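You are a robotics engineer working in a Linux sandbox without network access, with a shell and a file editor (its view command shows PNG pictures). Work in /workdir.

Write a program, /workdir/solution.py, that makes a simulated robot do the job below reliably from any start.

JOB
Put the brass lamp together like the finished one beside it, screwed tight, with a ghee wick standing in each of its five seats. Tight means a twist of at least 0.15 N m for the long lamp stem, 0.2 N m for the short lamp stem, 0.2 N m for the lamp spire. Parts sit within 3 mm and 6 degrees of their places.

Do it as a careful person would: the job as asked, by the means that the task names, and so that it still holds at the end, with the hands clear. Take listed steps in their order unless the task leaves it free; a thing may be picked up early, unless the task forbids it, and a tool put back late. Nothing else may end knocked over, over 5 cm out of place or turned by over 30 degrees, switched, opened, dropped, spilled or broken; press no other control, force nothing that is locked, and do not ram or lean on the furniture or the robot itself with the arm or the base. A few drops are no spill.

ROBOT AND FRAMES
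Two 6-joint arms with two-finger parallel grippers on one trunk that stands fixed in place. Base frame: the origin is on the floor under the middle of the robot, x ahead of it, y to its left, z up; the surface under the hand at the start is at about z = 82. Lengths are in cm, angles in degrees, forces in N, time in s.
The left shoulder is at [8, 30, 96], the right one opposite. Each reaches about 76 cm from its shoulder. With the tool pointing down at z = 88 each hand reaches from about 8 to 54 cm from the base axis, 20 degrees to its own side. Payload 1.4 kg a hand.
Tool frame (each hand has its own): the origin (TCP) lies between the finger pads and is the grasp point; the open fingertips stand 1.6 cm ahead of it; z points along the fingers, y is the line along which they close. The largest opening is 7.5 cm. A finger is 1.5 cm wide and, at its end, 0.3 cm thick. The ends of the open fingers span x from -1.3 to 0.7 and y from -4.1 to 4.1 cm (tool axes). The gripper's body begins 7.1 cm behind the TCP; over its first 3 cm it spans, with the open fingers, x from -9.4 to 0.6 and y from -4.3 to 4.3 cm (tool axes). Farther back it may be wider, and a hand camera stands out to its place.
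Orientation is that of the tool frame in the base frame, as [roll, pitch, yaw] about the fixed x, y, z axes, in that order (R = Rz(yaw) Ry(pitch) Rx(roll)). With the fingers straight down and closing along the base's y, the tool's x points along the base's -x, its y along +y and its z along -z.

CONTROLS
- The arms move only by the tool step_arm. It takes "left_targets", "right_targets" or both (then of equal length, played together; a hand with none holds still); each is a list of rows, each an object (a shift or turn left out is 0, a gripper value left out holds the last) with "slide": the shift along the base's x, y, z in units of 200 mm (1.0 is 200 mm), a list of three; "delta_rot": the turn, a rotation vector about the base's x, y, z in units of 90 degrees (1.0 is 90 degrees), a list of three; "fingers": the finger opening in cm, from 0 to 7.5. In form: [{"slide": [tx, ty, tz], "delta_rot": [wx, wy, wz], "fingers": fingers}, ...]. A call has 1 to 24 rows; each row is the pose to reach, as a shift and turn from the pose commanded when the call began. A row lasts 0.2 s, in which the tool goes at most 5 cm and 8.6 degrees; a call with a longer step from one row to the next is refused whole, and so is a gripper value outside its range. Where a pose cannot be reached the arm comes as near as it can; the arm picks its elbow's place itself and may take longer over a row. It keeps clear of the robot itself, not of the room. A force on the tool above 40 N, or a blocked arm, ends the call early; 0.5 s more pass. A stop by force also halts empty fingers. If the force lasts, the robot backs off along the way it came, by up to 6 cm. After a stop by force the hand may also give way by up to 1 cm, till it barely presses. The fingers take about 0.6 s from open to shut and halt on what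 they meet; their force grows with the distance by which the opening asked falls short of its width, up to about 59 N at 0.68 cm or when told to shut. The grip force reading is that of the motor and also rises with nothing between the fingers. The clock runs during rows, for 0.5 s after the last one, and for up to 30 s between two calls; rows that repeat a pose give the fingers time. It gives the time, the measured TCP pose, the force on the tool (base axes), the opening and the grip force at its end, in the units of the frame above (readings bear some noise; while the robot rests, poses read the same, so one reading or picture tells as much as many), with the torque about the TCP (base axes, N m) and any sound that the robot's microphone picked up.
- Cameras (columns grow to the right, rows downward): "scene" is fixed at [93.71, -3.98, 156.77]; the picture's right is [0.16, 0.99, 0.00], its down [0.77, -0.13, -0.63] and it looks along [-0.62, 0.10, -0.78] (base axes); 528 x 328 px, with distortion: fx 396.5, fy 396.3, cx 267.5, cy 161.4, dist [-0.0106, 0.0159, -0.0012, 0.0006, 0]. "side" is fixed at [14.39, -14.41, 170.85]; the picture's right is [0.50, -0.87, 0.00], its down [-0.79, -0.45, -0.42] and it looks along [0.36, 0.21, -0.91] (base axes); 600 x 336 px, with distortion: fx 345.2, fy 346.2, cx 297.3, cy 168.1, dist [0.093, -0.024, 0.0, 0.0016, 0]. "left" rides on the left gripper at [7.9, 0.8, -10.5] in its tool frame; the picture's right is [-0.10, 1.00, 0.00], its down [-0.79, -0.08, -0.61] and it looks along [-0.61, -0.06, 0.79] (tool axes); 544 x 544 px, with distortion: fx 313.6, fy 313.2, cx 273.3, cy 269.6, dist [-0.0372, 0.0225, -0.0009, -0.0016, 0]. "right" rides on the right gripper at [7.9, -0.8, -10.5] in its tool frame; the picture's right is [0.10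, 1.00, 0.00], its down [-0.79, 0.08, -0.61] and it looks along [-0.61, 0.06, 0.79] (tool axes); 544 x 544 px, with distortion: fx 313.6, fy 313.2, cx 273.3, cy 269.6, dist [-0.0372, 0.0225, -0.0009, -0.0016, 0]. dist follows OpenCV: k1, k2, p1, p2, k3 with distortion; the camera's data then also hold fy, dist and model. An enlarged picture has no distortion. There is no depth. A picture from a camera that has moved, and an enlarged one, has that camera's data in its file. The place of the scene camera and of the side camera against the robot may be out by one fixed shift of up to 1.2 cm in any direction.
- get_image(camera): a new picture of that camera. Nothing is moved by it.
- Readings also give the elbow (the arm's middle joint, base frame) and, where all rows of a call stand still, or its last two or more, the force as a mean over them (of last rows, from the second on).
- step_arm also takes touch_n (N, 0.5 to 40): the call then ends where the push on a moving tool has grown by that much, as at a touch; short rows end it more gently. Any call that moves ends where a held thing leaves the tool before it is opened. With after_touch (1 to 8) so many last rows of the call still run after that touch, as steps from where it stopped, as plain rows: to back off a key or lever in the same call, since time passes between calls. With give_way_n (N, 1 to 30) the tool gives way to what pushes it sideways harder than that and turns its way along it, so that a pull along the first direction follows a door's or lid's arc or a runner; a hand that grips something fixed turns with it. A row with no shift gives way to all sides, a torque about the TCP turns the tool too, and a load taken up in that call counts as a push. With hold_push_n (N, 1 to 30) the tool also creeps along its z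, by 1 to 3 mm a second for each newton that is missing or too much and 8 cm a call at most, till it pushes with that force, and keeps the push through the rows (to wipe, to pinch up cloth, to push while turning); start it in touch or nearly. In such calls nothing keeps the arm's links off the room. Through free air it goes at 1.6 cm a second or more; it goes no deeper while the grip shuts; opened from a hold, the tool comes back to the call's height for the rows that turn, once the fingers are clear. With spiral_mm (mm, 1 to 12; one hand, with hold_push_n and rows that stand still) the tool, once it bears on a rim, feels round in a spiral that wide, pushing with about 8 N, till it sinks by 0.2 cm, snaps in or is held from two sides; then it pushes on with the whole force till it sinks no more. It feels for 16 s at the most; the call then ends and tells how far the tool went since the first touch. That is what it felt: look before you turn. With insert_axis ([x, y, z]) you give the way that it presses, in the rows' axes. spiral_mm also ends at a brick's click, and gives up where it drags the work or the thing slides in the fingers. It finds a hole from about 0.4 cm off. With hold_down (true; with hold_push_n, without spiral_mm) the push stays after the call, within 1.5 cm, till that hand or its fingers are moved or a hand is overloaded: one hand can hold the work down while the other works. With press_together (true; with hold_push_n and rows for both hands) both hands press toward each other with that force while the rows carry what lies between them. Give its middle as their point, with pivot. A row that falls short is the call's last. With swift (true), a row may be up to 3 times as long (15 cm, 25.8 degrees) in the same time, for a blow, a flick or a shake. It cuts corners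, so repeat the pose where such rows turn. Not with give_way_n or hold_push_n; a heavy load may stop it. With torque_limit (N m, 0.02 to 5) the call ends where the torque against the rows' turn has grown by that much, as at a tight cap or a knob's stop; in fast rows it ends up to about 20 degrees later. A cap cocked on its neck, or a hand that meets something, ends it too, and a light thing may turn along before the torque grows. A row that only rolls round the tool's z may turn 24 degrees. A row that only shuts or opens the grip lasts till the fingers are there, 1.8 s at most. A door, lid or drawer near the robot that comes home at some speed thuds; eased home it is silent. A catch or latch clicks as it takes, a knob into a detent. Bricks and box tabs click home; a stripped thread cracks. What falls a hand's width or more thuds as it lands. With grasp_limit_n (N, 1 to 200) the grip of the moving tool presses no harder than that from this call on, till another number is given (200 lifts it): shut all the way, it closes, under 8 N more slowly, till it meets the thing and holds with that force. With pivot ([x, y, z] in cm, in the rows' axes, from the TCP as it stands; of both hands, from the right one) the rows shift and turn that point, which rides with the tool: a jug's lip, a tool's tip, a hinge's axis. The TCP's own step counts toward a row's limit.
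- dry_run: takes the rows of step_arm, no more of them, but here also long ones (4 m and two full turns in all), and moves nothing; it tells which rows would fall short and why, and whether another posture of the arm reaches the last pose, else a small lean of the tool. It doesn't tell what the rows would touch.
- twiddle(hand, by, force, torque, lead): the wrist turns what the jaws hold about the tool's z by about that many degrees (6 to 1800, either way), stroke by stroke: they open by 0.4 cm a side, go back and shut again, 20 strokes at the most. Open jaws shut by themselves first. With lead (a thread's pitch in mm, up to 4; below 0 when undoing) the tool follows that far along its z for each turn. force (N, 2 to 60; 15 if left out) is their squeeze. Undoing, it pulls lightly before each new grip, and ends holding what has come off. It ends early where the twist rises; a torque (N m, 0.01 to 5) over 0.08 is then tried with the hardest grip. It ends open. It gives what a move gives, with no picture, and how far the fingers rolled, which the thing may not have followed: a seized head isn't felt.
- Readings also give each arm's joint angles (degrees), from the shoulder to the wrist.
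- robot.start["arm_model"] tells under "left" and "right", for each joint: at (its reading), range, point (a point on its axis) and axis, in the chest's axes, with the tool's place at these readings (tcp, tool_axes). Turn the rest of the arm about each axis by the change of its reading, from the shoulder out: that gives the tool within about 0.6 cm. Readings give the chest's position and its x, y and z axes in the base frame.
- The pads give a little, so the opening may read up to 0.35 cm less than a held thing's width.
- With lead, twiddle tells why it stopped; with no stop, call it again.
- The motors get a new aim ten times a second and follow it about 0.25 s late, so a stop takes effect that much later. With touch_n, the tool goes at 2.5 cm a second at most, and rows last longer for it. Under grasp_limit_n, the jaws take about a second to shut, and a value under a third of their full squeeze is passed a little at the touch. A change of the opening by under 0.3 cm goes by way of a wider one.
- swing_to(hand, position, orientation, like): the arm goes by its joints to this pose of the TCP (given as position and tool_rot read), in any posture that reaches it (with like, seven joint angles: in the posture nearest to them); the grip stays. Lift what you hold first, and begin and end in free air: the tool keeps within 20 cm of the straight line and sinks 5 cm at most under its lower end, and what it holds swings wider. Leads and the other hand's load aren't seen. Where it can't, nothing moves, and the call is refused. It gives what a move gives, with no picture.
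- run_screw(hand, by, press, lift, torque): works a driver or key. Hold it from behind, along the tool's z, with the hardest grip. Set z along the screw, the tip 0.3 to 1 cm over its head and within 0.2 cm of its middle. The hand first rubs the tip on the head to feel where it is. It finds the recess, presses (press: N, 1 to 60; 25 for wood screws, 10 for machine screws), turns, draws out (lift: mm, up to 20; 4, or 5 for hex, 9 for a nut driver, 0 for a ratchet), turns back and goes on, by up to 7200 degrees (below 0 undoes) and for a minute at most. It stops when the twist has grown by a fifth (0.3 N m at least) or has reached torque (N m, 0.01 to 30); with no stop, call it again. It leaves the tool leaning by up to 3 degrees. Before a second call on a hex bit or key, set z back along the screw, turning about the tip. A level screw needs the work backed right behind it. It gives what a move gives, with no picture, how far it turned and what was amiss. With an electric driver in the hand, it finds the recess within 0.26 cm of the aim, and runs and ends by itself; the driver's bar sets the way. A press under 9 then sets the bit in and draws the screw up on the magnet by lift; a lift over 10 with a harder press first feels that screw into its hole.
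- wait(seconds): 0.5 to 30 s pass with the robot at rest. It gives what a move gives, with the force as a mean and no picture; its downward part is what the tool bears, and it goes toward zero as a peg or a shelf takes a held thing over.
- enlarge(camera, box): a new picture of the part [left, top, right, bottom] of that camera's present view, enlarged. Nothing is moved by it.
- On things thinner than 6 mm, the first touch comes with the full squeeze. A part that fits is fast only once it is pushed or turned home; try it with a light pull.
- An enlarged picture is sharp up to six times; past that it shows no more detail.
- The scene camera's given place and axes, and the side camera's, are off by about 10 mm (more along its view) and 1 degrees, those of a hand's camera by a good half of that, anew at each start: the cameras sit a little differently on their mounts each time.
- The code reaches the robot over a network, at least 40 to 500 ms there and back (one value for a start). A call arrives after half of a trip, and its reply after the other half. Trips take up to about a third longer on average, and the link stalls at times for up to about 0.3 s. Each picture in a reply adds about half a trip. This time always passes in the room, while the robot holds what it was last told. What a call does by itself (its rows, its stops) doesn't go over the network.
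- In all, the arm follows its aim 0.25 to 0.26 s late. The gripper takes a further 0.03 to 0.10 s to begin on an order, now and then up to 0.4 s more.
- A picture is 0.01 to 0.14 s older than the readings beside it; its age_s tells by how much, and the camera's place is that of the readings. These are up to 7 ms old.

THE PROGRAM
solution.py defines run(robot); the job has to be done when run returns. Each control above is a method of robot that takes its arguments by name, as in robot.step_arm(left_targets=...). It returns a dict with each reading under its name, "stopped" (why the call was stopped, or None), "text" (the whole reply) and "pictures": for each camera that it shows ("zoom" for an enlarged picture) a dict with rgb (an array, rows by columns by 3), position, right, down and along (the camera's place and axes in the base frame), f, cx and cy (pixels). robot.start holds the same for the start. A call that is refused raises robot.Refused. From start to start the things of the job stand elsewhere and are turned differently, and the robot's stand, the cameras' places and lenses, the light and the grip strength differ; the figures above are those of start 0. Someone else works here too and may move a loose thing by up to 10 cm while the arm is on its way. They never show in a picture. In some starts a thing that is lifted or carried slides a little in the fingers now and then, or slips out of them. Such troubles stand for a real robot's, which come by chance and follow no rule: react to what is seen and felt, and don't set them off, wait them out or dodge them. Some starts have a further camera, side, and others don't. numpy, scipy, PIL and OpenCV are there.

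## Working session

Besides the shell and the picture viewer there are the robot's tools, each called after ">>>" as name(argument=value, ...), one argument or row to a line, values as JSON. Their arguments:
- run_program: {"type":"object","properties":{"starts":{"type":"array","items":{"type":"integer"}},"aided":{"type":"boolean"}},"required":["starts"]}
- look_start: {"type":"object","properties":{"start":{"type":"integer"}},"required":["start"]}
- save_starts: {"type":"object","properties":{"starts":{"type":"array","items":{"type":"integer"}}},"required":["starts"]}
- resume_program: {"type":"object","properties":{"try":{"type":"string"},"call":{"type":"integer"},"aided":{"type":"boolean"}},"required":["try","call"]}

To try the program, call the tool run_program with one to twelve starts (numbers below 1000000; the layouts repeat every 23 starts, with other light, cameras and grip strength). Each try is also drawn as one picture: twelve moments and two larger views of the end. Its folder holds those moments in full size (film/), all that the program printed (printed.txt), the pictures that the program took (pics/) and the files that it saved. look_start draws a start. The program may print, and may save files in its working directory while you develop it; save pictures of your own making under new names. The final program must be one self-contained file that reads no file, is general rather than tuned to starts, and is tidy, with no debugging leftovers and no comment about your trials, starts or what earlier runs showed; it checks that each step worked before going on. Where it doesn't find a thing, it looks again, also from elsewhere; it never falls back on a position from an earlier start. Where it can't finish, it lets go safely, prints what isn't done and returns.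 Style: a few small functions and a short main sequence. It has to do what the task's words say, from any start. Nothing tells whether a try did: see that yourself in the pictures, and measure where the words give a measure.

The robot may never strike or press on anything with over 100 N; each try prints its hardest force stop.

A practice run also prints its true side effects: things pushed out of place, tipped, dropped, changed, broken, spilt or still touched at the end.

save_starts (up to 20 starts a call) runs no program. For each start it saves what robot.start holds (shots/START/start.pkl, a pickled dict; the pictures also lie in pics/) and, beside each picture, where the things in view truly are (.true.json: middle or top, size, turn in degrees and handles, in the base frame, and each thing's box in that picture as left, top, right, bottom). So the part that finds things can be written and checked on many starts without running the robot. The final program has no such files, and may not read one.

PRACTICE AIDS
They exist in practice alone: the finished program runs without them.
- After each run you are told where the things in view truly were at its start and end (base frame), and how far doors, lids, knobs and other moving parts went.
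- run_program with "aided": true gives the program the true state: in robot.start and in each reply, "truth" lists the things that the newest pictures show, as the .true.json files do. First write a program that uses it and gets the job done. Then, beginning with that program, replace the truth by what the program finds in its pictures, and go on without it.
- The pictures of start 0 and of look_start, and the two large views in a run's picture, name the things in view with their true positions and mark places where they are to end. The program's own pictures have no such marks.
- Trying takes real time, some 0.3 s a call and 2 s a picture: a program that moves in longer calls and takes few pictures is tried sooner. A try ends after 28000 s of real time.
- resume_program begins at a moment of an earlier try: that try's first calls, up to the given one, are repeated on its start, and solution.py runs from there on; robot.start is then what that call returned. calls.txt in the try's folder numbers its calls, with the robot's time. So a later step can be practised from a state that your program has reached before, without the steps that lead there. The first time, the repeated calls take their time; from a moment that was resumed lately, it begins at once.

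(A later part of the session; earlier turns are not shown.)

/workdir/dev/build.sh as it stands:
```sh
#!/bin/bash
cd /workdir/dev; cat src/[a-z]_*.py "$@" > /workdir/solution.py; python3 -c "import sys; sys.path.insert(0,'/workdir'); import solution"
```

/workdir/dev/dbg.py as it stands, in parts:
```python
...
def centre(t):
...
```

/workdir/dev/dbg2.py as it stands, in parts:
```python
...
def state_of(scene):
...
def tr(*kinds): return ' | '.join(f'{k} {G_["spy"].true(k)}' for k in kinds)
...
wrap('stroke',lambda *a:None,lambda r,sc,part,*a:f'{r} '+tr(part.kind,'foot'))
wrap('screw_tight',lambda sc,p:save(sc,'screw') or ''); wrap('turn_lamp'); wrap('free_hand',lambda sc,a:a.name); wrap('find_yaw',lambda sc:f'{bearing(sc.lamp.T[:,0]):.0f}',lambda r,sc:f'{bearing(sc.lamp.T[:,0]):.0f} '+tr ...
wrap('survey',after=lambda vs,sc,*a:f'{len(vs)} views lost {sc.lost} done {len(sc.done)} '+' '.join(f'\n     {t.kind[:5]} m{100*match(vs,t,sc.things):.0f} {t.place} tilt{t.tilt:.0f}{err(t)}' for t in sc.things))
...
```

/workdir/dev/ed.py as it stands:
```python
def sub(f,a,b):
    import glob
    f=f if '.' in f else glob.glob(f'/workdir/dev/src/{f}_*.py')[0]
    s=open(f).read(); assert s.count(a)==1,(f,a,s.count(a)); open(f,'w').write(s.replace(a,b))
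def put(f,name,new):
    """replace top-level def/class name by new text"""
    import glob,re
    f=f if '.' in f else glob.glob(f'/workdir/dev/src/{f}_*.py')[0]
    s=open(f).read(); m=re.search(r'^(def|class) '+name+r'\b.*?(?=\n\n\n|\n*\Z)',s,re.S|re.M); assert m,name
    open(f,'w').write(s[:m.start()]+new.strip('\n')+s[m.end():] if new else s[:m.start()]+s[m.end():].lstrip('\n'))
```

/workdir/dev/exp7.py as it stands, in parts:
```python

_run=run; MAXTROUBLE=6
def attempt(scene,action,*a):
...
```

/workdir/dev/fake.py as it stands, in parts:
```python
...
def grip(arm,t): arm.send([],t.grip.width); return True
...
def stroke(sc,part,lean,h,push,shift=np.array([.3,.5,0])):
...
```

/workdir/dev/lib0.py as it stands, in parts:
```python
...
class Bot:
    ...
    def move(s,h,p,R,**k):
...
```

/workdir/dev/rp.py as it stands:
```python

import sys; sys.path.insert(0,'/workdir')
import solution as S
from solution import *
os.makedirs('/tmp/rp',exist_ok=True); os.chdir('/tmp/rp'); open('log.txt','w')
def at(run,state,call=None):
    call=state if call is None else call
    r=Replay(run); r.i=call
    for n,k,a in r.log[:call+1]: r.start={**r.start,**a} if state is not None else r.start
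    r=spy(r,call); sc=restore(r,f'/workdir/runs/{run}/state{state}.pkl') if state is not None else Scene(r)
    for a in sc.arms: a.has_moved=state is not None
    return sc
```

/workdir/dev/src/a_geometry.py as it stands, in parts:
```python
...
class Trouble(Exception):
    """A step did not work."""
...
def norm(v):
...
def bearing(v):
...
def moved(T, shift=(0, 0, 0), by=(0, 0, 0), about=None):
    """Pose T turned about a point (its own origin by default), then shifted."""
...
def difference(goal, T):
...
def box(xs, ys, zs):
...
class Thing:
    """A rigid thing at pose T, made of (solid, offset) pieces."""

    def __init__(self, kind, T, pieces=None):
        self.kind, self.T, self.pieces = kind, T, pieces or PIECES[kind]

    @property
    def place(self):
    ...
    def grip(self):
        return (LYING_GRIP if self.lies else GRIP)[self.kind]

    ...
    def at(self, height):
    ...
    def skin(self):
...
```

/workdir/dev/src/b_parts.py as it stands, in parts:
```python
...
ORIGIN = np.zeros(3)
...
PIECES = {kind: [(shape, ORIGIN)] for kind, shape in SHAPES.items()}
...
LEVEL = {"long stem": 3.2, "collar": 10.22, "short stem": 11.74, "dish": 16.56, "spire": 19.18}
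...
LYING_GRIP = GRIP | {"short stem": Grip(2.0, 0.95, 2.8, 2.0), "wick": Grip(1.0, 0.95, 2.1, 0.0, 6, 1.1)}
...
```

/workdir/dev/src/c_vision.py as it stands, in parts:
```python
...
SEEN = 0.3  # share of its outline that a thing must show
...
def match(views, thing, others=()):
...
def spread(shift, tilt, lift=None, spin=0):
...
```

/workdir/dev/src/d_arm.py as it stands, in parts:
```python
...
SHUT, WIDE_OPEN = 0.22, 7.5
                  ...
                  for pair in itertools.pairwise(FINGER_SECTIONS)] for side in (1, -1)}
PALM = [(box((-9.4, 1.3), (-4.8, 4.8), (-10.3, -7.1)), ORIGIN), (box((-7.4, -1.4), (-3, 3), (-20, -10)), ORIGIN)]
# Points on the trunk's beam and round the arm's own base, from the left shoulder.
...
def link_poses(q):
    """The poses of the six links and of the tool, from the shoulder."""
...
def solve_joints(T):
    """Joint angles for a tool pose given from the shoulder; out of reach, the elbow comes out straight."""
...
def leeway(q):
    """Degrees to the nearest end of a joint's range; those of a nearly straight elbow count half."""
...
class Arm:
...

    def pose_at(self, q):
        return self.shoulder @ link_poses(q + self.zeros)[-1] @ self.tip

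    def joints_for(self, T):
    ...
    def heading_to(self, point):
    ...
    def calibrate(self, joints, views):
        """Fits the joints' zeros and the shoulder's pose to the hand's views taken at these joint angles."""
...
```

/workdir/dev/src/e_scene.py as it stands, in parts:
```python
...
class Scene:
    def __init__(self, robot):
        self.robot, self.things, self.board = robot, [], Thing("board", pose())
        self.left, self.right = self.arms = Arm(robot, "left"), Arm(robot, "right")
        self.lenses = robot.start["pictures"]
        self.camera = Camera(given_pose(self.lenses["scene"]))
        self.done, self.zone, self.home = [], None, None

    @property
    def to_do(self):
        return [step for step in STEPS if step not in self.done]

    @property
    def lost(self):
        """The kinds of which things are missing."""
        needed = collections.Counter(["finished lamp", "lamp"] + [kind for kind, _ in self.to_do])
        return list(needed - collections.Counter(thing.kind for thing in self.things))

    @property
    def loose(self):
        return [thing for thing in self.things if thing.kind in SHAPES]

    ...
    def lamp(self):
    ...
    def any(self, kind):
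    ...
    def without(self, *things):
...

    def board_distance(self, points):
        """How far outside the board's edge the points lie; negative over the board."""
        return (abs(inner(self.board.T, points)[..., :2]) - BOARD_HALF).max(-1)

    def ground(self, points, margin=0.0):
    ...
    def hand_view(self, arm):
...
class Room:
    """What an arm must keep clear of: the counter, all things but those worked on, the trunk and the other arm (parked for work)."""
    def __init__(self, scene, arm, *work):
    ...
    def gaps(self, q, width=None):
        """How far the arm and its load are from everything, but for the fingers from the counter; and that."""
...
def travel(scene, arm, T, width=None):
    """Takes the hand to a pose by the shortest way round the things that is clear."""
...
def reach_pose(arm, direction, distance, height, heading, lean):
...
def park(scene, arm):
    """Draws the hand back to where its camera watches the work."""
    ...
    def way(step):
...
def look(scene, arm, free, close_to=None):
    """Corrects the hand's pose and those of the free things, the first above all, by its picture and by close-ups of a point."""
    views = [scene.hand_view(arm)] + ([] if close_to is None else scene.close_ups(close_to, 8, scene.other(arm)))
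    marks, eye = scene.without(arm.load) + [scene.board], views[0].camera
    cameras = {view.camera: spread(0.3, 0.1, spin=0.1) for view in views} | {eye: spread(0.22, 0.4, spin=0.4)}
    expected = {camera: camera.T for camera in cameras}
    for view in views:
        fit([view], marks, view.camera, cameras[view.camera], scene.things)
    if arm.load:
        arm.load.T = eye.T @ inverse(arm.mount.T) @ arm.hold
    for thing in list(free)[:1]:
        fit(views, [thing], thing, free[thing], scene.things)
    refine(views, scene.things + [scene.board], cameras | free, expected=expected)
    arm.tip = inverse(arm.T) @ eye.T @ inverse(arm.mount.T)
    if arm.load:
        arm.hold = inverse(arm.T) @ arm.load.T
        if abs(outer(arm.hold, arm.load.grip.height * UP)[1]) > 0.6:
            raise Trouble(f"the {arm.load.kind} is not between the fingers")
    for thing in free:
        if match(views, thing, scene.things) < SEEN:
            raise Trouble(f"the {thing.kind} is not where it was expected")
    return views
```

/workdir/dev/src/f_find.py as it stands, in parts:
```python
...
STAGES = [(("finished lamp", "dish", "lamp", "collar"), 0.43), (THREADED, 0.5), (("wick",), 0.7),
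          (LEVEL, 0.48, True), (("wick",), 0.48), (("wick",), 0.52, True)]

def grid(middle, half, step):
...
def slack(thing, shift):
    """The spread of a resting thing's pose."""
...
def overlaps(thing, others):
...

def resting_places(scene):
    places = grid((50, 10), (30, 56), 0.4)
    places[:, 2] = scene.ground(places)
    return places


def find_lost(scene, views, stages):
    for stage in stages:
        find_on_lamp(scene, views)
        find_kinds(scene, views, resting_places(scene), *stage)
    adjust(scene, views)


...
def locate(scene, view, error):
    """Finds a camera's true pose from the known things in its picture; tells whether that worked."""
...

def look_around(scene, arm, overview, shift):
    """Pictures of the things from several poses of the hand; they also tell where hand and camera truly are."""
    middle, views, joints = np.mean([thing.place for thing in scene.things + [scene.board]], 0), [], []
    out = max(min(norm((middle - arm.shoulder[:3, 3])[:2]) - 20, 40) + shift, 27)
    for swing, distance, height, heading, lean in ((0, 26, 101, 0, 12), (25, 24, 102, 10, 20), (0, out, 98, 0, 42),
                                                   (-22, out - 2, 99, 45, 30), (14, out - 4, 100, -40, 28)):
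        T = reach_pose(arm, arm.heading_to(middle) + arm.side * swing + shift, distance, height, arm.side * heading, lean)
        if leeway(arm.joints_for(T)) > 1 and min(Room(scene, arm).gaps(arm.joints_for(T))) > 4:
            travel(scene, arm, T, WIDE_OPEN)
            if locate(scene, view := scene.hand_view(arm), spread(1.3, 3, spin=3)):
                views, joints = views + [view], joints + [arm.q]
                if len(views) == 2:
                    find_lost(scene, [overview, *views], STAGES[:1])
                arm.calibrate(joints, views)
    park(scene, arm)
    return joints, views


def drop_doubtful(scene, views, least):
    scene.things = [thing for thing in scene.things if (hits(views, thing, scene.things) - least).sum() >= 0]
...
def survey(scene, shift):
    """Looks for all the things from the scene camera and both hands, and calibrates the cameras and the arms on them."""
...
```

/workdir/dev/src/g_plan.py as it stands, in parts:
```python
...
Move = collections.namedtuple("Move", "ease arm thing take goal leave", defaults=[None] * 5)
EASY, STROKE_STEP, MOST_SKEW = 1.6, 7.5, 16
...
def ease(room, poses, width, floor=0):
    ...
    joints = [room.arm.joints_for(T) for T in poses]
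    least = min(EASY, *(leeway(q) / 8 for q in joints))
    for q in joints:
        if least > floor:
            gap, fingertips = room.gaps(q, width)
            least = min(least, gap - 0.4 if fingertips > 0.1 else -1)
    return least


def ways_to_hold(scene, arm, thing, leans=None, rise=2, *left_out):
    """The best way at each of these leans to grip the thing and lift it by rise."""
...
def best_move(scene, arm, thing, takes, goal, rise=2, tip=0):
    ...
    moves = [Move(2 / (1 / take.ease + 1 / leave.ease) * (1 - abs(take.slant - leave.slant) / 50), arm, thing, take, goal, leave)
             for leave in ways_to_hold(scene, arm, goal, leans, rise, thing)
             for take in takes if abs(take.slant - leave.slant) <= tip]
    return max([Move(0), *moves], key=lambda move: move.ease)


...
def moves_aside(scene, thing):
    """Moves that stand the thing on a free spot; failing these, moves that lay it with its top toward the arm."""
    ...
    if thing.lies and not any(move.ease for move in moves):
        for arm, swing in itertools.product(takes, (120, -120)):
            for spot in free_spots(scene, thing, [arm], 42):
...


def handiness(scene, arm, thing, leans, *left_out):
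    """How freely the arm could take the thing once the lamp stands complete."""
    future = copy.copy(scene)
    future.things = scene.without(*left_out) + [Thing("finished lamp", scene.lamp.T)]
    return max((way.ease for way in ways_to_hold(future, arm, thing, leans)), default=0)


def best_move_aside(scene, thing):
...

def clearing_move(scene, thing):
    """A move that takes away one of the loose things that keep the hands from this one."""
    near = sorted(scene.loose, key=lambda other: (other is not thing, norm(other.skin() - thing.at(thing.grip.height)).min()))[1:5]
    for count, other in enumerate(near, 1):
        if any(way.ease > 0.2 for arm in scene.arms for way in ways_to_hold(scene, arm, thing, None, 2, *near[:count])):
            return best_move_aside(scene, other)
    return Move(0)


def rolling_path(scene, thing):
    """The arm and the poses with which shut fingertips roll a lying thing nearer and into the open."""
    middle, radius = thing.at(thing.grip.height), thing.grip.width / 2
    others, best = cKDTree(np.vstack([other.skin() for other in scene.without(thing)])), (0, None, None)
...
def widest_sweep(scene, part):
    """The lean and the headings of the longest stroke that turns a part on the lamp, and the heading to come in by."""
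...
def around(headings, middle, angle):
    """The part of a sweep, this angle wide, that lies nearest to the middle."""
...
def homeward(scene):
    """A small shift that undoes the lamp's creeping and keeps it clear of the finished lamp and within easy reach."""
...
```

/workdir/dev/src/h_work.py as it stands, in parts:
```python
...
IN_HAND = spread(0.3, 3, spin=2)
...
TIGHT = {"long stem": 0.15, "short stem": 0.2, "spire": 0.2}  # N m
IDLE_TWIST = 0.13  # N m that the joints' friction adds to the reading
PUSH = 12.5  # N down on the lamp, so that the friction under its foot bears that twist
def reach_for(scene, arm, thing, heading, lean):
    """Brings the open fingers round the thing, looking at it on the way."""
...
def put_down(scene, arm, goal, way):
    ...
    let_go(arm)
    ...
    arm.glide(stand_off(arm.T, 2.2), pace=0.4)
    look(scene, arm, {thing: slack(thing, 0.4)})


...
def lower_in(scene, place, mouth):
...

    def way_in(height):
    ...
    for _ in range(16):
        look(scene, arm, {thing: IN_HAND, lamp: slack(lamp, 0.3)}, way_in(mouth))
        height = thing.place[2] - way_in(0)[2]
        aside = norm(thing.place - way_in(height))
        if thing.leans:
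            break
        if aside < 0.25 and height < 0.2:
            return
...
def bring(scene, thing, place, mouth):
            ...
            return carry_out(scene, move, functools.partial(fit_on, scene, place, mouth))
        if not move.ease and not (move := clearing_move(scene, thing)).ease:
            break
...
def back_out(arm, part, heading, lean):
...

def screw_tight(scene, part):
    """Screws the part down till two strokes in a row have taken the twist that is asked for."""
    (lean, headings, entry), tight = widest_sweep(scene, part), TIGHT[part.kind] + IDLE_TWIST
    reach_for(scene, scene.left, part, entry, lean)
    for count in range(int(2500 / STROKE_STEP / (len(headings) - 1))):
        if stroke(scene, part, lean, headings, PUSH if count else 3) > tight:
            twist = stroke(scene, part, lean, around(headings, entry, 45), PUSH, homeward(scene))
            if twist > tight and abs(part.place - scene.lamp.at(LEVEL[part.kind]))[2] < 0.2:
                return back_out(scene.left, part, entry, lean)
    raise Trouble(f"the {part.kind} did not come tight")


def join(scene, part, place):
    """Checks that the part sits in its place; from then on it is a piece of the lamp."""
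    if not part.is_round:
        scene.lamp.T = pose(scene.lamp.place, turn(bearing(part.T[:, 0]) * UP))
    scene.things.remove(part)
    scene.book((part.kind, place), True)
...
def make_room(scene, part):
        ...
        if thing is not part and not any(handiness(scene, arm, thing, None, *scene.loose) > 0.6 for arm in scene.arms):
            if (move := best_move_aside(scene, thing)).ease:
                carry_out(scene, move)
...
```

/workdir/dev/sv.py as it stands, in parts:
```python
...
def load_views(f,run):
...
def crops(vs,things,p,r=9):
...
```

```bash
cd /workdir/dev && ./build.sh dbg.py dbg2.py && cat > t23.py <<'E'
from sv import *
run,state,call,shift,out=sys.argv[1],*map(int,sys.argv[2:5]),sys.argv[5]; p=np.array(eval(sys.argv[6]))
sc=at(run,state,call)
for a in sc.arms:
    if a.load: sc.things.remove(a.load); a.load=None
vs=S.survey(sc,shift)
print(sc.lost,len(vs))
for v in vs: v.fields={}
pickle.dump((state_of(sc),[(v.rgb,v.f,v.centre,v.camera.T,[(l.kind,l.T,[(s.skin,o) for s,o in l.pieces]) for l in v.links]) for v in vs]),open(out,'wb'))
crops(vs,sc.things,p); print(tr(*sc.lost))
E
python3 t23.py 023_start66 189 197 3 /tmp/s66.pkl 55.6,7,85
```

```text
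['collar'] 11
collar [([57.1, 8.0, 85.1], -61.0, 163, 83.3)]
```

View /workdir/pics/m.png

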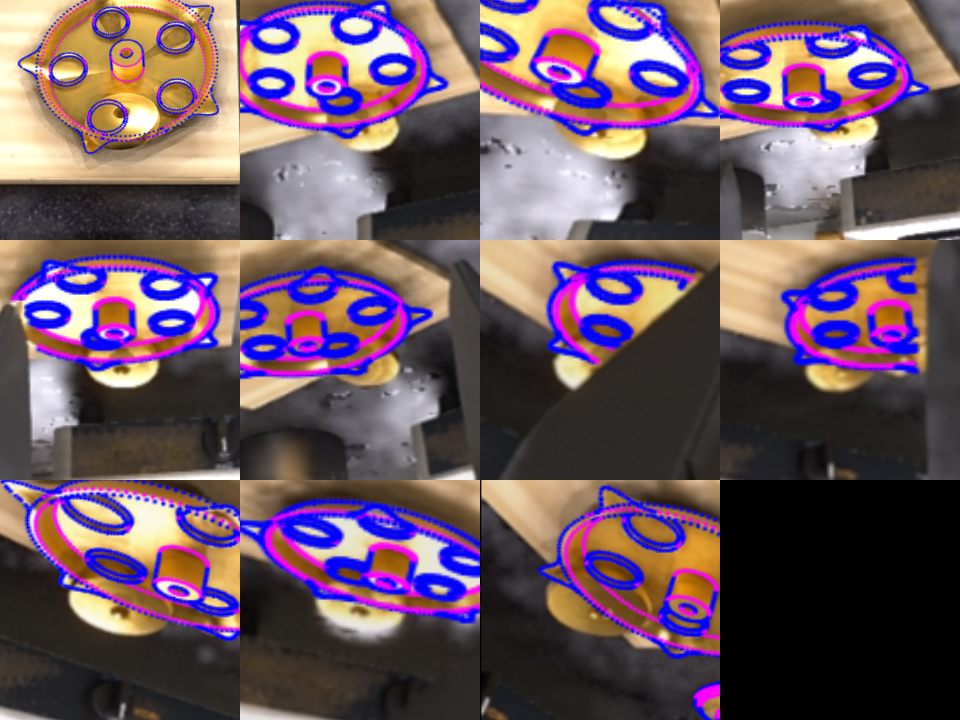

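```bash
cd /workdir/dev && python3 - <<'E'
from ed import *
put('f','resting_places','''def resting_places(scene, supports=()):
    """Places all over the counter and the board, or on the low parts of the supports."""
    places = grid((50, 10), (30, 56), 0.4)
    places[:, 2] = scene.ground(places)
    for point in (point for thing in supports for point in thing.skin() if point[2] < thing.place[2] + 2):
        near = norm((places - point)[:, :2]) < 0.8
        places[near, 2] = np.maximum(places[near, 2], point[2] - 0.2)
    return places
''')
sub('f','resting_places(scene), *stage)','resting_places(scene, scene.things * (stage == STAGES[-1])), *stage)')
sub('f','(("wick",), 0.52, True)]','(("wick",), 0.52, True), (LEVEL, 0.5, True)]')
E
./build.sh dbg.py dbg2.py; cat > t24.py <<'E'
from sv import *
sc,vs=load_views(sys.argv[1],sys.argv[2])
_p=S.proposals; L=[]
def pr(*a,**k):
    r=_p(*a,**k); print(len(a[2])); L.extend((t,centre(t).copy(),t.tilt,bearing(t.axis)) for t in r); return r
S.proposals=pr
t0=time.time(); find_lost(sc,vs,STAGES[-1:]); print(time.time()-t0,sc.lost)
for t,p,ti,b in L: print(p,'%.0f %.0f'%(ti,b),'->',centre(t),'%.0f %.0f'%(t.tilt,bearing(t.axis)),'m%.2f'%match(vs,t,sc.things),overlaps(t,sc.without(t)))
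crops(vs,[t for t,*_ in L],centre(L[0][0]))
E
python3 t24.py /tmp/s66.pkl 023_start66
```

```text
1987
12.134949207305908 []
[56.   7.2 85.1] 0 0 -> [55.68  7.15 85.14] 17 -171 m0.73 False
[43.6  51.6  83.38] 0 0 -> [44.5  53.31 83.02] 19 -134 m0.32 True
[47.2  50.   83.38] 0 0 -> [47.11 50.8  83.59] 19 -76 m0.29 True
```

```bash
cd /workdir/dev && python3 - <<'E'
from ed import *
put('f','resting_places','''def resting_places(scene, supports=()):
    """Places all over the counter and the board, or on the low parts of the supports."""
    places = grid((50, 10), (30, 56), 0.4)
    low = np.vstack([ORIGIN, *(thing.skin()[thing.skin()[:, 2] < thing.place[2] + 2] for thing in supports)])
    tops = [low[near, 2].max(initial=0) for near in cKDTree(low[:, :2]).query_ball_point(places[:, :2], 0.8)]
    return np.c_[places[:, :2], np.maximum(scene.ground(places), np.array(tops) - 0.2)]
''')
# E
sub('e','''    def board_distance(''','''    def changed(self, gone, *new):
        """The scene as it would be without some things and with others."""
        future = copy.copy(self)
        future.things = [*self.without(*gone), *new]
        return future

    def board_distance(''')
sub('g','''    future = copy.copy(scene)
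    future.things = scene.without(*left_out) + [Thing("finished lamp", scene.lamp.T)]
''','''    future = scene.changed(left_out, Thing("finished lamp", scene.lamp.T))
''')
put('g','best_move_aside','''def best_move_aside(scene, thing, helps=lambda goal: True):
    def worth(move):
        after = handiness(scene, scene.left, move.goal, (40, 48), thing)
        return 2 / (1 / move.ease + 1 / (after + 0.3 * thing.leans)) if (after or thing.leans) and helps(move.goal) else 0

    return max([Move(0)] + [move._replace(ease=worth(move)) for move in moves_aside(scene, thing)], key=lambda move: move.ease)
''')
put('g','clearing_move','''def clearing_move(scene, thing):
    """A move that takes away one of the loose things that keep the hands from this one."""
    def is_free(*new):
        return any(way.ease > 0.2 for arm in scene.arms for way in ways_to_hold(scene.changed(gone, *new), arm, thing))

    gone = []
    for other in sorted(scene.changed([thing]).loose, key=lambda other: norm(other.skin() - thing.at(thing.grip.height)).min())[:4]:
        gone.append(other)
        if is_free():
            return best_move_aside(scene, other, is_free)
    return Move(0)
''')
# F
sub('a','''    def __init__(self, kind, T, pieces=None):
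        self.kind, self.T, self.pieces = kind, T, pieces or PIECES[kind]
''','''    def __init__(self, kind, T, pieces=None, held_by=None):
        self.kind, self.T, self.pieces, self.held_by = kind, T, pieces or PIECES[kind], held_by
''')
sub('a','return (LYING_GRIP if','return self.held_by or (LYING_GRIP if')
sub('g','for leave in ways_to_hold(scene, arm, goal, leans, rise, thing)','for leave in ways_to_hold(scene, arm, Thing(goal.kind, goal.T, held_by=thing.grip), leans, rise, thing)')
sub('g','''    least = min(EASY, *(leeway(q) / 8 for q in joints))
''','''    least = supple = min(EASY, *(leeway(q) / 8 for q in joints))
''')
sub('g','least = min(least, gap - 0.4 if fingertips > 0.1 else -1)','least = min(least, supple * (gap - 0.4) / EASY if fingertips > 0.1 else -1)')
sub('g','(120, -120)','(120, -120, 85, -85)')
sub('d','PALM = [(box((-9.4, 1.3)','PALM = [(box((-10, 1.3)')
sub('h','look(scene, arm, {thing: slack(thing, 0.4)})','look(scene, arm, {thing: slack(thing, 0.4) + goal.lies * spread(0, 8, 0.25)})')
# G
sub('e','''    for thing in free:
        if match(''','''    for thing in list(free)[:1]:
        if match(''')
sub('h','''        look(scene, arm, {thing: IN_HAND, lamp: slack(lamp, 0.3)}, way_in(mouth))
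''','''        views = look(scene, arm, {thing: IN_HAND, lamp: slack(lamp, 0.3)}, way_in(mouth))
''')
sub('h','''        if thing.leans:
            break
''','''        if thing.leans or match(views, lamp, scene.things) < SEEN:
            break
''')
# H
put('h','screw_tight','''def screw_tight(scene, part):
    """Screws the part down till two strokes in a row have taken the twist that is asked for."""
    (lean, headings, entry), tight = widest_sweep(scene, part), TIGHT[part.kind] + IDLE_TWIST
    short = around(headings, entry, 45)
    reach_for(scene, scene.left, part, entry, lean)
    for count in range(int(2500 / STROKE_STEP / (len(headings) - 1))):
        if (stroke(scene, part, lean, headings, PUSH if count else 3) > tight
                and stroke(scene, part, lean, short, PUSH, homeward(scene)) > tight
                and abs(part.place - scene.lamp.at(LEVEL[part.kind]))[2] < 0.2):
            break
    else:
        raise Trouble(f"the {part.kind} did not come tight")
    for _ in range(3):
        if norm(shift := homeward(scene)) > 1:
            stroke(scene, part, lean, short, 3, shift)
    back_out(scene.left, part, entry, lean)
''')
E
cat t27.py; grep -n "stroke" ../runs/023_start56/log.txt | cut -c1-170 | awk 'NR%3==0'
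```

```text
# mean offset between assumed command and measured pose over each survey's tour
import sys,glob; sys.path.insert(0,'/workdir')
from solution import *
def rd(r,h): return pose(np.subtract(r[h+'_position'],(6,30 if h=='left' else -30,96)),Rotation.from_euler("xyz", r[h+"_tool_rot"], degrees=True).as_matrix())
for d in sorted(glob.glob('/workdir/runs/'+sys.argv[1]+'*')):
    txt=open(d+'/log.txt').read().split('\n'); num=lambda l:int(l[1:l.index(']')])
    ends=[num(l) for l in txt if '-> survey' in l]; begins=[max(num(l) for l in txt if l.endswith('] survey ') and num(l)<e) for e in ends]
    f=open(d+'/rec.pkl','rb'); i=-1; E={'left':[],'right':[]}; ev=''; last=None
    while 1:
        try: n,k,r=pickle.load(f); i+=1
        except Exception: break
        if i==0: C={h:rd(r,h) for h in E}
        for h in E:
            if h+'_targets' in k:
                w=k[h+'_targets'][-1]; C[h]=moved(C[h],np.array(w['slide'])*20,np.array(w['delta_rot'])*90); last=np.concatenate(difference(C[h],rd(r,h)))
                if r.get('stopped') or 'out of reach' in r['text']: C[h]=rd(r,h); ev+=h[0]+('S' if r['stopped'] else 'o')
        if n=='get_image' and any(b<i<e for b,e in zip(begins,ends)): E[k['camera']].append(last)
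        if i in ends:
            if i==ends[0] or ev: print(d[-11:],i,ev.ljust(4),*[f'{np.mean(E[h],0).round(1)} sd{np.std(E[h],0)[:3].max():.1f}/{np.std(E[h],0)[3:].max():.1f}' for h in E])
            E={'left':[],'right':[]}; ev=''
53:[123]   -> stroke 0.11 long stem [([54.7, 21.3, 90.5], 55.0, 0, 85.7)] | foot [([54.7, 21.3, 84.2], -102.0, 0, 82.0)]
62:[146]   -> stroke 0.11 long stem [([54.6, 21.4, 90.4], 123.0, 0, 85.6)] | foot [([54.6, 21.4, 84.2], -102.0, 0, 82.0)]
71:[170]   -> stroke -0.01 long stem [([54.6, 21.4, 90.3], -168.0, 0, 85.4)] | foot [([54.6, 21.4, 84.2], -102.0, 0, 82.0)]
80:[194]   -> stroke 0.09 long stem [([54.5, 21.5, 90.2], -99.0, 0, 85.3)] | foot [([54.5, 21.5, 84.2], -102.0, 0, 82.0)]
89:[218]   -> stroke 0.52 long stem [([54.5, 21.6, 90.1], -26.0, 0, 85.2)] | foot [([54.5, 21.6, 84.2], -116.0, 0, 82.0)]
136:[335]   -> stroke 0.04 short stem [([55.4, 20.7, 98.5], 15.0, 0, 94.2)] | foot [([55.4, 20.7, 84.2], -155.0, 0, 82.0)]
145:[359]   -> stroke 0.06 short stem [([55.5, 20.7, 98.4], 80.0, 0, 94.1)] | foot [([55.5, 20.7, 84.2], -155.0, 0, 82.0)]
154:[383]   -> stroke 0.07 short stem [([55.5, 20.7, 98.3], 145.0, 0, 94.0)] | foot [([55.5, 20.7, 84.2], -155.0, 0, 82.0)]
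163:[407]   -> stroke 0.08 short stem [([55.5, 20.6, 98.2], -150.0, 0, 93.9)] | foot [([55.5, 20.6, 84.2], -155.0, 0, 82.0)]
172:[431]   -> stroke 0.1 short stem [([55.5, 20.6, 98.0], -83.0, 0, 93.7)] | foot [([55.5, 20.6, 84.2], -155.0, 0, 82.0)]
181:[455]   -> stroke 0.42 short stem [([58.7, 23.4, 98.0], 6.0, 0, 93.7)] | foot [([58.7, 23.4, 84.2], 20.0, 0, 82.0)]
230:[579]   -> stroke 0.13 spire [([57.9, 22.9, 105.1], -86.0, 0, 101.6)] | foot [([57.9, 22.9, 84.2], -21.0, 0, 82.0)]
239:[603]   -> stroke 0.09 spire [([57.9, 22.9, 105.0], 4.0, 0, 101.5)] | foot [([57.9, 22.9, 84.2], -21.0, 0, 82.0)]
248:[627]   -> stroke 0.06 spire [([57.9, 22.9, 104.9], 93.0, 0, 101.4)] | foot [([57.9, 22.9, 84.2], -21.0, 0, 82.0)]
257:[651]   -> stroke 0.08 spire [([57.9, 22.9, 104.8], -179.0, 0, 101.3)] | foot [([57.9, 22.9, 84.2], -21.0, 0, 82.0)]
266:[675]   -> stroke 0.09 spire [([58.0, 22.9, 104.7], -91.0, 0, 101.2)] | foot [([58.0, 22.9, 84.2], -21.0, 0, 82.0)]
275:[699]   -> stroke 0.43 spire [([58.8, 24.0, 104.6], 3.0, 0, 101.1)] | foot [([58.8, 24.0, 84.2], -84.0, 0, 82.0)]
```

```bash
cd /workdir/dev && python3 - <<'E'
from ed import *
sub('d','''    def pose_at(self, q):''','''    @property
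    def trail(self):
        """The shift and the turn from the pose that is aimed at to the one that is read."""
        return difference(link_poses(self.q)[-1], link_poses(self.aim)[-1])

    def pose_at(self, q):''')
put('f','look_around','''def look_around(scene, arm, overview, shift):
    """Pictures of the things from several poses of the hand; they also tell where the hand and its aim truly are."""
    middle, views, joints, trails = np.mean([thing.place for thing in scene.things + [scene.board]], 0), [], [], [arm.trail]
    out = max(min(norm((middle - arm.shoulder[:3, 3])[:2]) - 20, 40) + shift, 27)
    for swing, distance, height, heading, lean in ((0, 26, 101, 0, 12), (25, 24, 102, 10, 20), (0, out, 98, 0, 42),
                                                   (-22, out - 2, 99, 45, 30), (14, out - 4, 100, -40, 28)):
        T = reach_pose(arm, arm.heading_to(middle) + arm.side * swing + shift, distance, height, arm.side * heading, lean)
        if leeway(arm.joints_for(T)) > 1 and min(Room(scene, arm).gaps(arm.joints_for(T))) > 4:
            travel(scene, arm, T, WIDE_OPEN)
            trails.append(arm.trail)
            if locate(scene, view := scene.hand_view(arm), spread(1.3, 3, spin=3)):
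                views, joints = views + [view], joints + [arm.q]
                if len(views) == 2:
                    find_lost(scene, [overview, *views], STAGES[:1])
                arm.calibrate(joints, views)
    arm.aim = solve_joints(moved(link_poses(arm.aim)[-1], *np.mean(trails, 0)))
    park(scene, arm)
    return joints, views
''')
E
./build.sh dbg.py; time OMP_NUM_THREADS=1 python3 fake.py
```

```text
0: loR36* loL36 [32 120] coL48(0.7) shL36 [40 112] diL40 spL44 [48 105] wiL44/0.6 [T40 90] wiL56/0.6 wiL56 wiL48 wiL48/0.6 OK [ 0.13 -1.23] d20.7 b10.2 t420 cpu16
1: loL40 [40 120] coL32 shL36 [40 112] diL36 spL44 [40 120] wiL56/0.7 [T40 90] wiL44/0.6 wiL52 wiL52 wiR24>24* wiR48>-40/1.0* wiL40/0.6 OK [0.19 0.17] d23.0 b10.2 t444 cpu44
2: loL40 [40 120] coR36* coL40(0.8) shL36 [40 120] diL36 spL40 [40 120] wiL48/0.6 [T40 98] wiL48/0.6 wiL56 wiL56 wiR36* wiL40/0.6 OK [0.34 0.25] d25.4 b7.2 t443 cpu26
3: rollr-136Dl60e0.5 !!the long stem could not be gripped where it was ['mount', 'bring'] rollr-136Dl45e1.3 !!the long stem could not be gripped where it was ['mount', 'bring'] loR44>44(0.1)/0.9* loL44>-44/0.9* loL36 [40 68] coL40 shL40 [40 112] diL36 spL44 [48 120] wiL48/0.6 [T48 68] wiL48/0.6 wiL48 wiL52 wiL44>-44(0.7)/0.3* wiL52/0.6 OK [0.22 0.31] d22.9 b10.2 t520 cpu37
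4: loR36* loL36 [40 98] coL48(0.9) shL36 [40 120] diL36 spL40 [40 120] wiL56/0.8 [T40 98] wiL52/0.6 wiL48 wiL24* wiL48 wiR48>-40/1.0* wiL40/0.6 OK [0.3  0.24] d26.2 b7.2 t460 cpu27
5: loL36 [32 112] coL44 shL36 [40 105] diL40 spL44 [48 112] wiL48/0.6 [T40 75] wiL52/0.6 wiL44 wiL52 wiL44/0.6 OK [ 0.71 -1.04] d20.7 b7.6 t374 cpu17
6: spR44>-40(0.4)* loR44* loL48 [40 120] coR36* coL44(0.9) shL36 [40 120] diL48 spL44 [56 120] wiL56/0.7 [T48 98] wiL48/0.6 wiL56 wiL52 wiL48/0.6 OK [0.29 0.31] d25.5 b6.5 t462 cpu30
7: loL36 [40 82] coR36* coL32 shL40 [40 112] diL44 spL48 [56 105] wiL56/0.7 [T48 90] wiL52/0.6 wiL56 wiL48 wiL48/0.6 OK [-3.63 -3.13] d20.5 b1.8 t401 cpu24
8: loR36* loL36 [40 120] coR36* coL36 shL36 [40 105] diL44 spL44 [48 120] wiL52/0.8 [T48 105] wiL48/0.6 wiL56 wiL48 wiR36* wiL44/0.6 OK [0.44 0.48] d23.1 b10.4 t464 cpu30
9: loR36* loL32 [32 120] coL44(1.0) shL36 [32 120] diL40 spL44 [48 105] wiL48/0.6 [T48 90] wiL48/0.6 wiL48 wiR36>36/1.0* wiL48>-36* wiL48 wiR48>-40(1.0)/1.0* wiL52/0.6 OK [ 0.69 -0.54] d20.8 b5.7 t500 cpu49
10: loR36* loL36 [32 105] coL40 shL36 [40 98] diL40 spL48 [48 105] wiL52/0.7 [T48 90] wiL52/0.6 wiL48 wiL48 wiL52/0.6 OK [-0.18 -2.01] d20.7 b5.3 t403 cpu20
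11: loR36* loL40 [40 52] coR36* coL36 shL48 [48 98] spL48(0.7)* diL44 spL48 [48 105] wiL52/0.7 [T48 105] wiL56/0.6 wiL48 wiL48 wiL44/0.6 OK [-3.48 -1.64] d20.9 b5.4 t447 cpu32
12: spL36* loR-36>52(0.6)* loL36 [40 120] coL44(0.7) shL36 [40 120] diL36 spL40 [40 120] wiL44/0.6 [T40 75] wiL48/0.6 wiL48 wiL52 wiL48>-40/1.0* wiL44/0.6 OK [-0.03  0.16] d22.1 b5.6 t460 cpu31
13: loL48(0.9) [40 90] coL40(0.9) shL36 [40 120] diL36 spL40 [40 120] wiL44/0.6 [T40 90] wiL48/0.6 wiL48 wiL48 wiL44>-44/0.3* wiL44/0.6 OK [0.28 0.44] d22.8 b11.3 t407 cpu16
14: shL36* loL36 [40 120] coR36* coL44 shL36 [40 120] diL48 spR36* spL40 [40 120] wiL52/0.9 [T40 120] wiL40/0.6 wiL48 wiR36* wiL48 wiL56/0.7 OK [0.4  0.42] d22.3 b5.0 t485 cpu26
15: loR36* loL36 [40 60] coR36* coL36 shL40 [40 90] diL44 spL48 [48 90] wiL48/0.6 [T48 82] wiL52/0.6 wiL48 wiL48 wiL48/0.6 OK [-1.78  0.72] d20.9 b9.9 t428 cpu18
16: loL52(0.7) [40 52] coL36 shL40 [40 112] diL36 spL44 [48 120] wiL56/0.7 [T48 75] wiL48/0.6 wiL48 wiL48 wiR48* wiL52/0.6 OK [-0.02  0.01] d20.8 b7.4 t405 cpu15
17: loR36* loL36 [32 120] coR36* coL36 shL36 [32 112] diL52 spL40 [40 120] wiL48/0.7 [T40 90] wiL40/0.6 wiL48 wiL52(0.7) wiR44>-36* wiL52/0.6 OK [ 0.47 -0.71] d20.7 b13.6 t483 cpu26
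18: loR36* loL36 [40 98] coR32* coL36 shL36 [40 105] diL40 spL44 [48 120] wiL44/0.6 [T48 82] wiL48/0.6 wiL48 wiL48 wiL52/0.6 OK [ 0.   -2.29] d20.7 b7.1 t432 cpu23
19: loL44 [40 120] coL36 shL36 [40 120] diL36 spL40 [40 120] wiL48/1.0 [T40 120] wiL44/0.6 wiL52 wiL52 wiL40/0.6 OK [0.2  0.06] d21.1 b7.3 t382 cpu16
20: loL36 [32 120] coL36 shL40 [40 120] diL40 spL44 [48 120] wiL52/0.7 [T48 98] wiL52/0.6 wiL48 wiL48 wiL52/0.6 OK [-0.02  0.11] d26.3 b7.6 t381 cpu16
21: loR36* loL40 [40 120] coL36(1.0) shL36 [40 120] diL36 spL40 [40 120] wiL56/0.8 [T40 105] wiL36/0.6 wiL56 wiL52 wiL52(0.9)/0.5 OK [-0.01 -0.54] d20.6 b9.0 t423 cpu21
22: loR36* loL36 [32 120] coL48(0.9) shL36 [40 75] diL36 spL48 [48 120] wiL48/0.5 [T48 60] wiL44/0.6 wiL48 wiR36* wiL44 wiR28>28* wiL48>-40/1.0* wiL56/0.6 OK [0.2  0.38] d21.3 b8.6 t492 cpu39
real	5m14.658s
user	9m59.630s
sys	0m0.188s
```

```bash
cd /workdir/dev && sed -i 's/MAXTROUBLE=6/MAXTROUBLE=8/' exp7.py && ./build.sh dbg.py dbg2.py exp7.py && python3 -c "import sys; sys.path.insert(0,'/workdir'); import solution"; df -h /workdir | tail -1
```

```text
/dev/vda        252G   12G   70G  15% /
```

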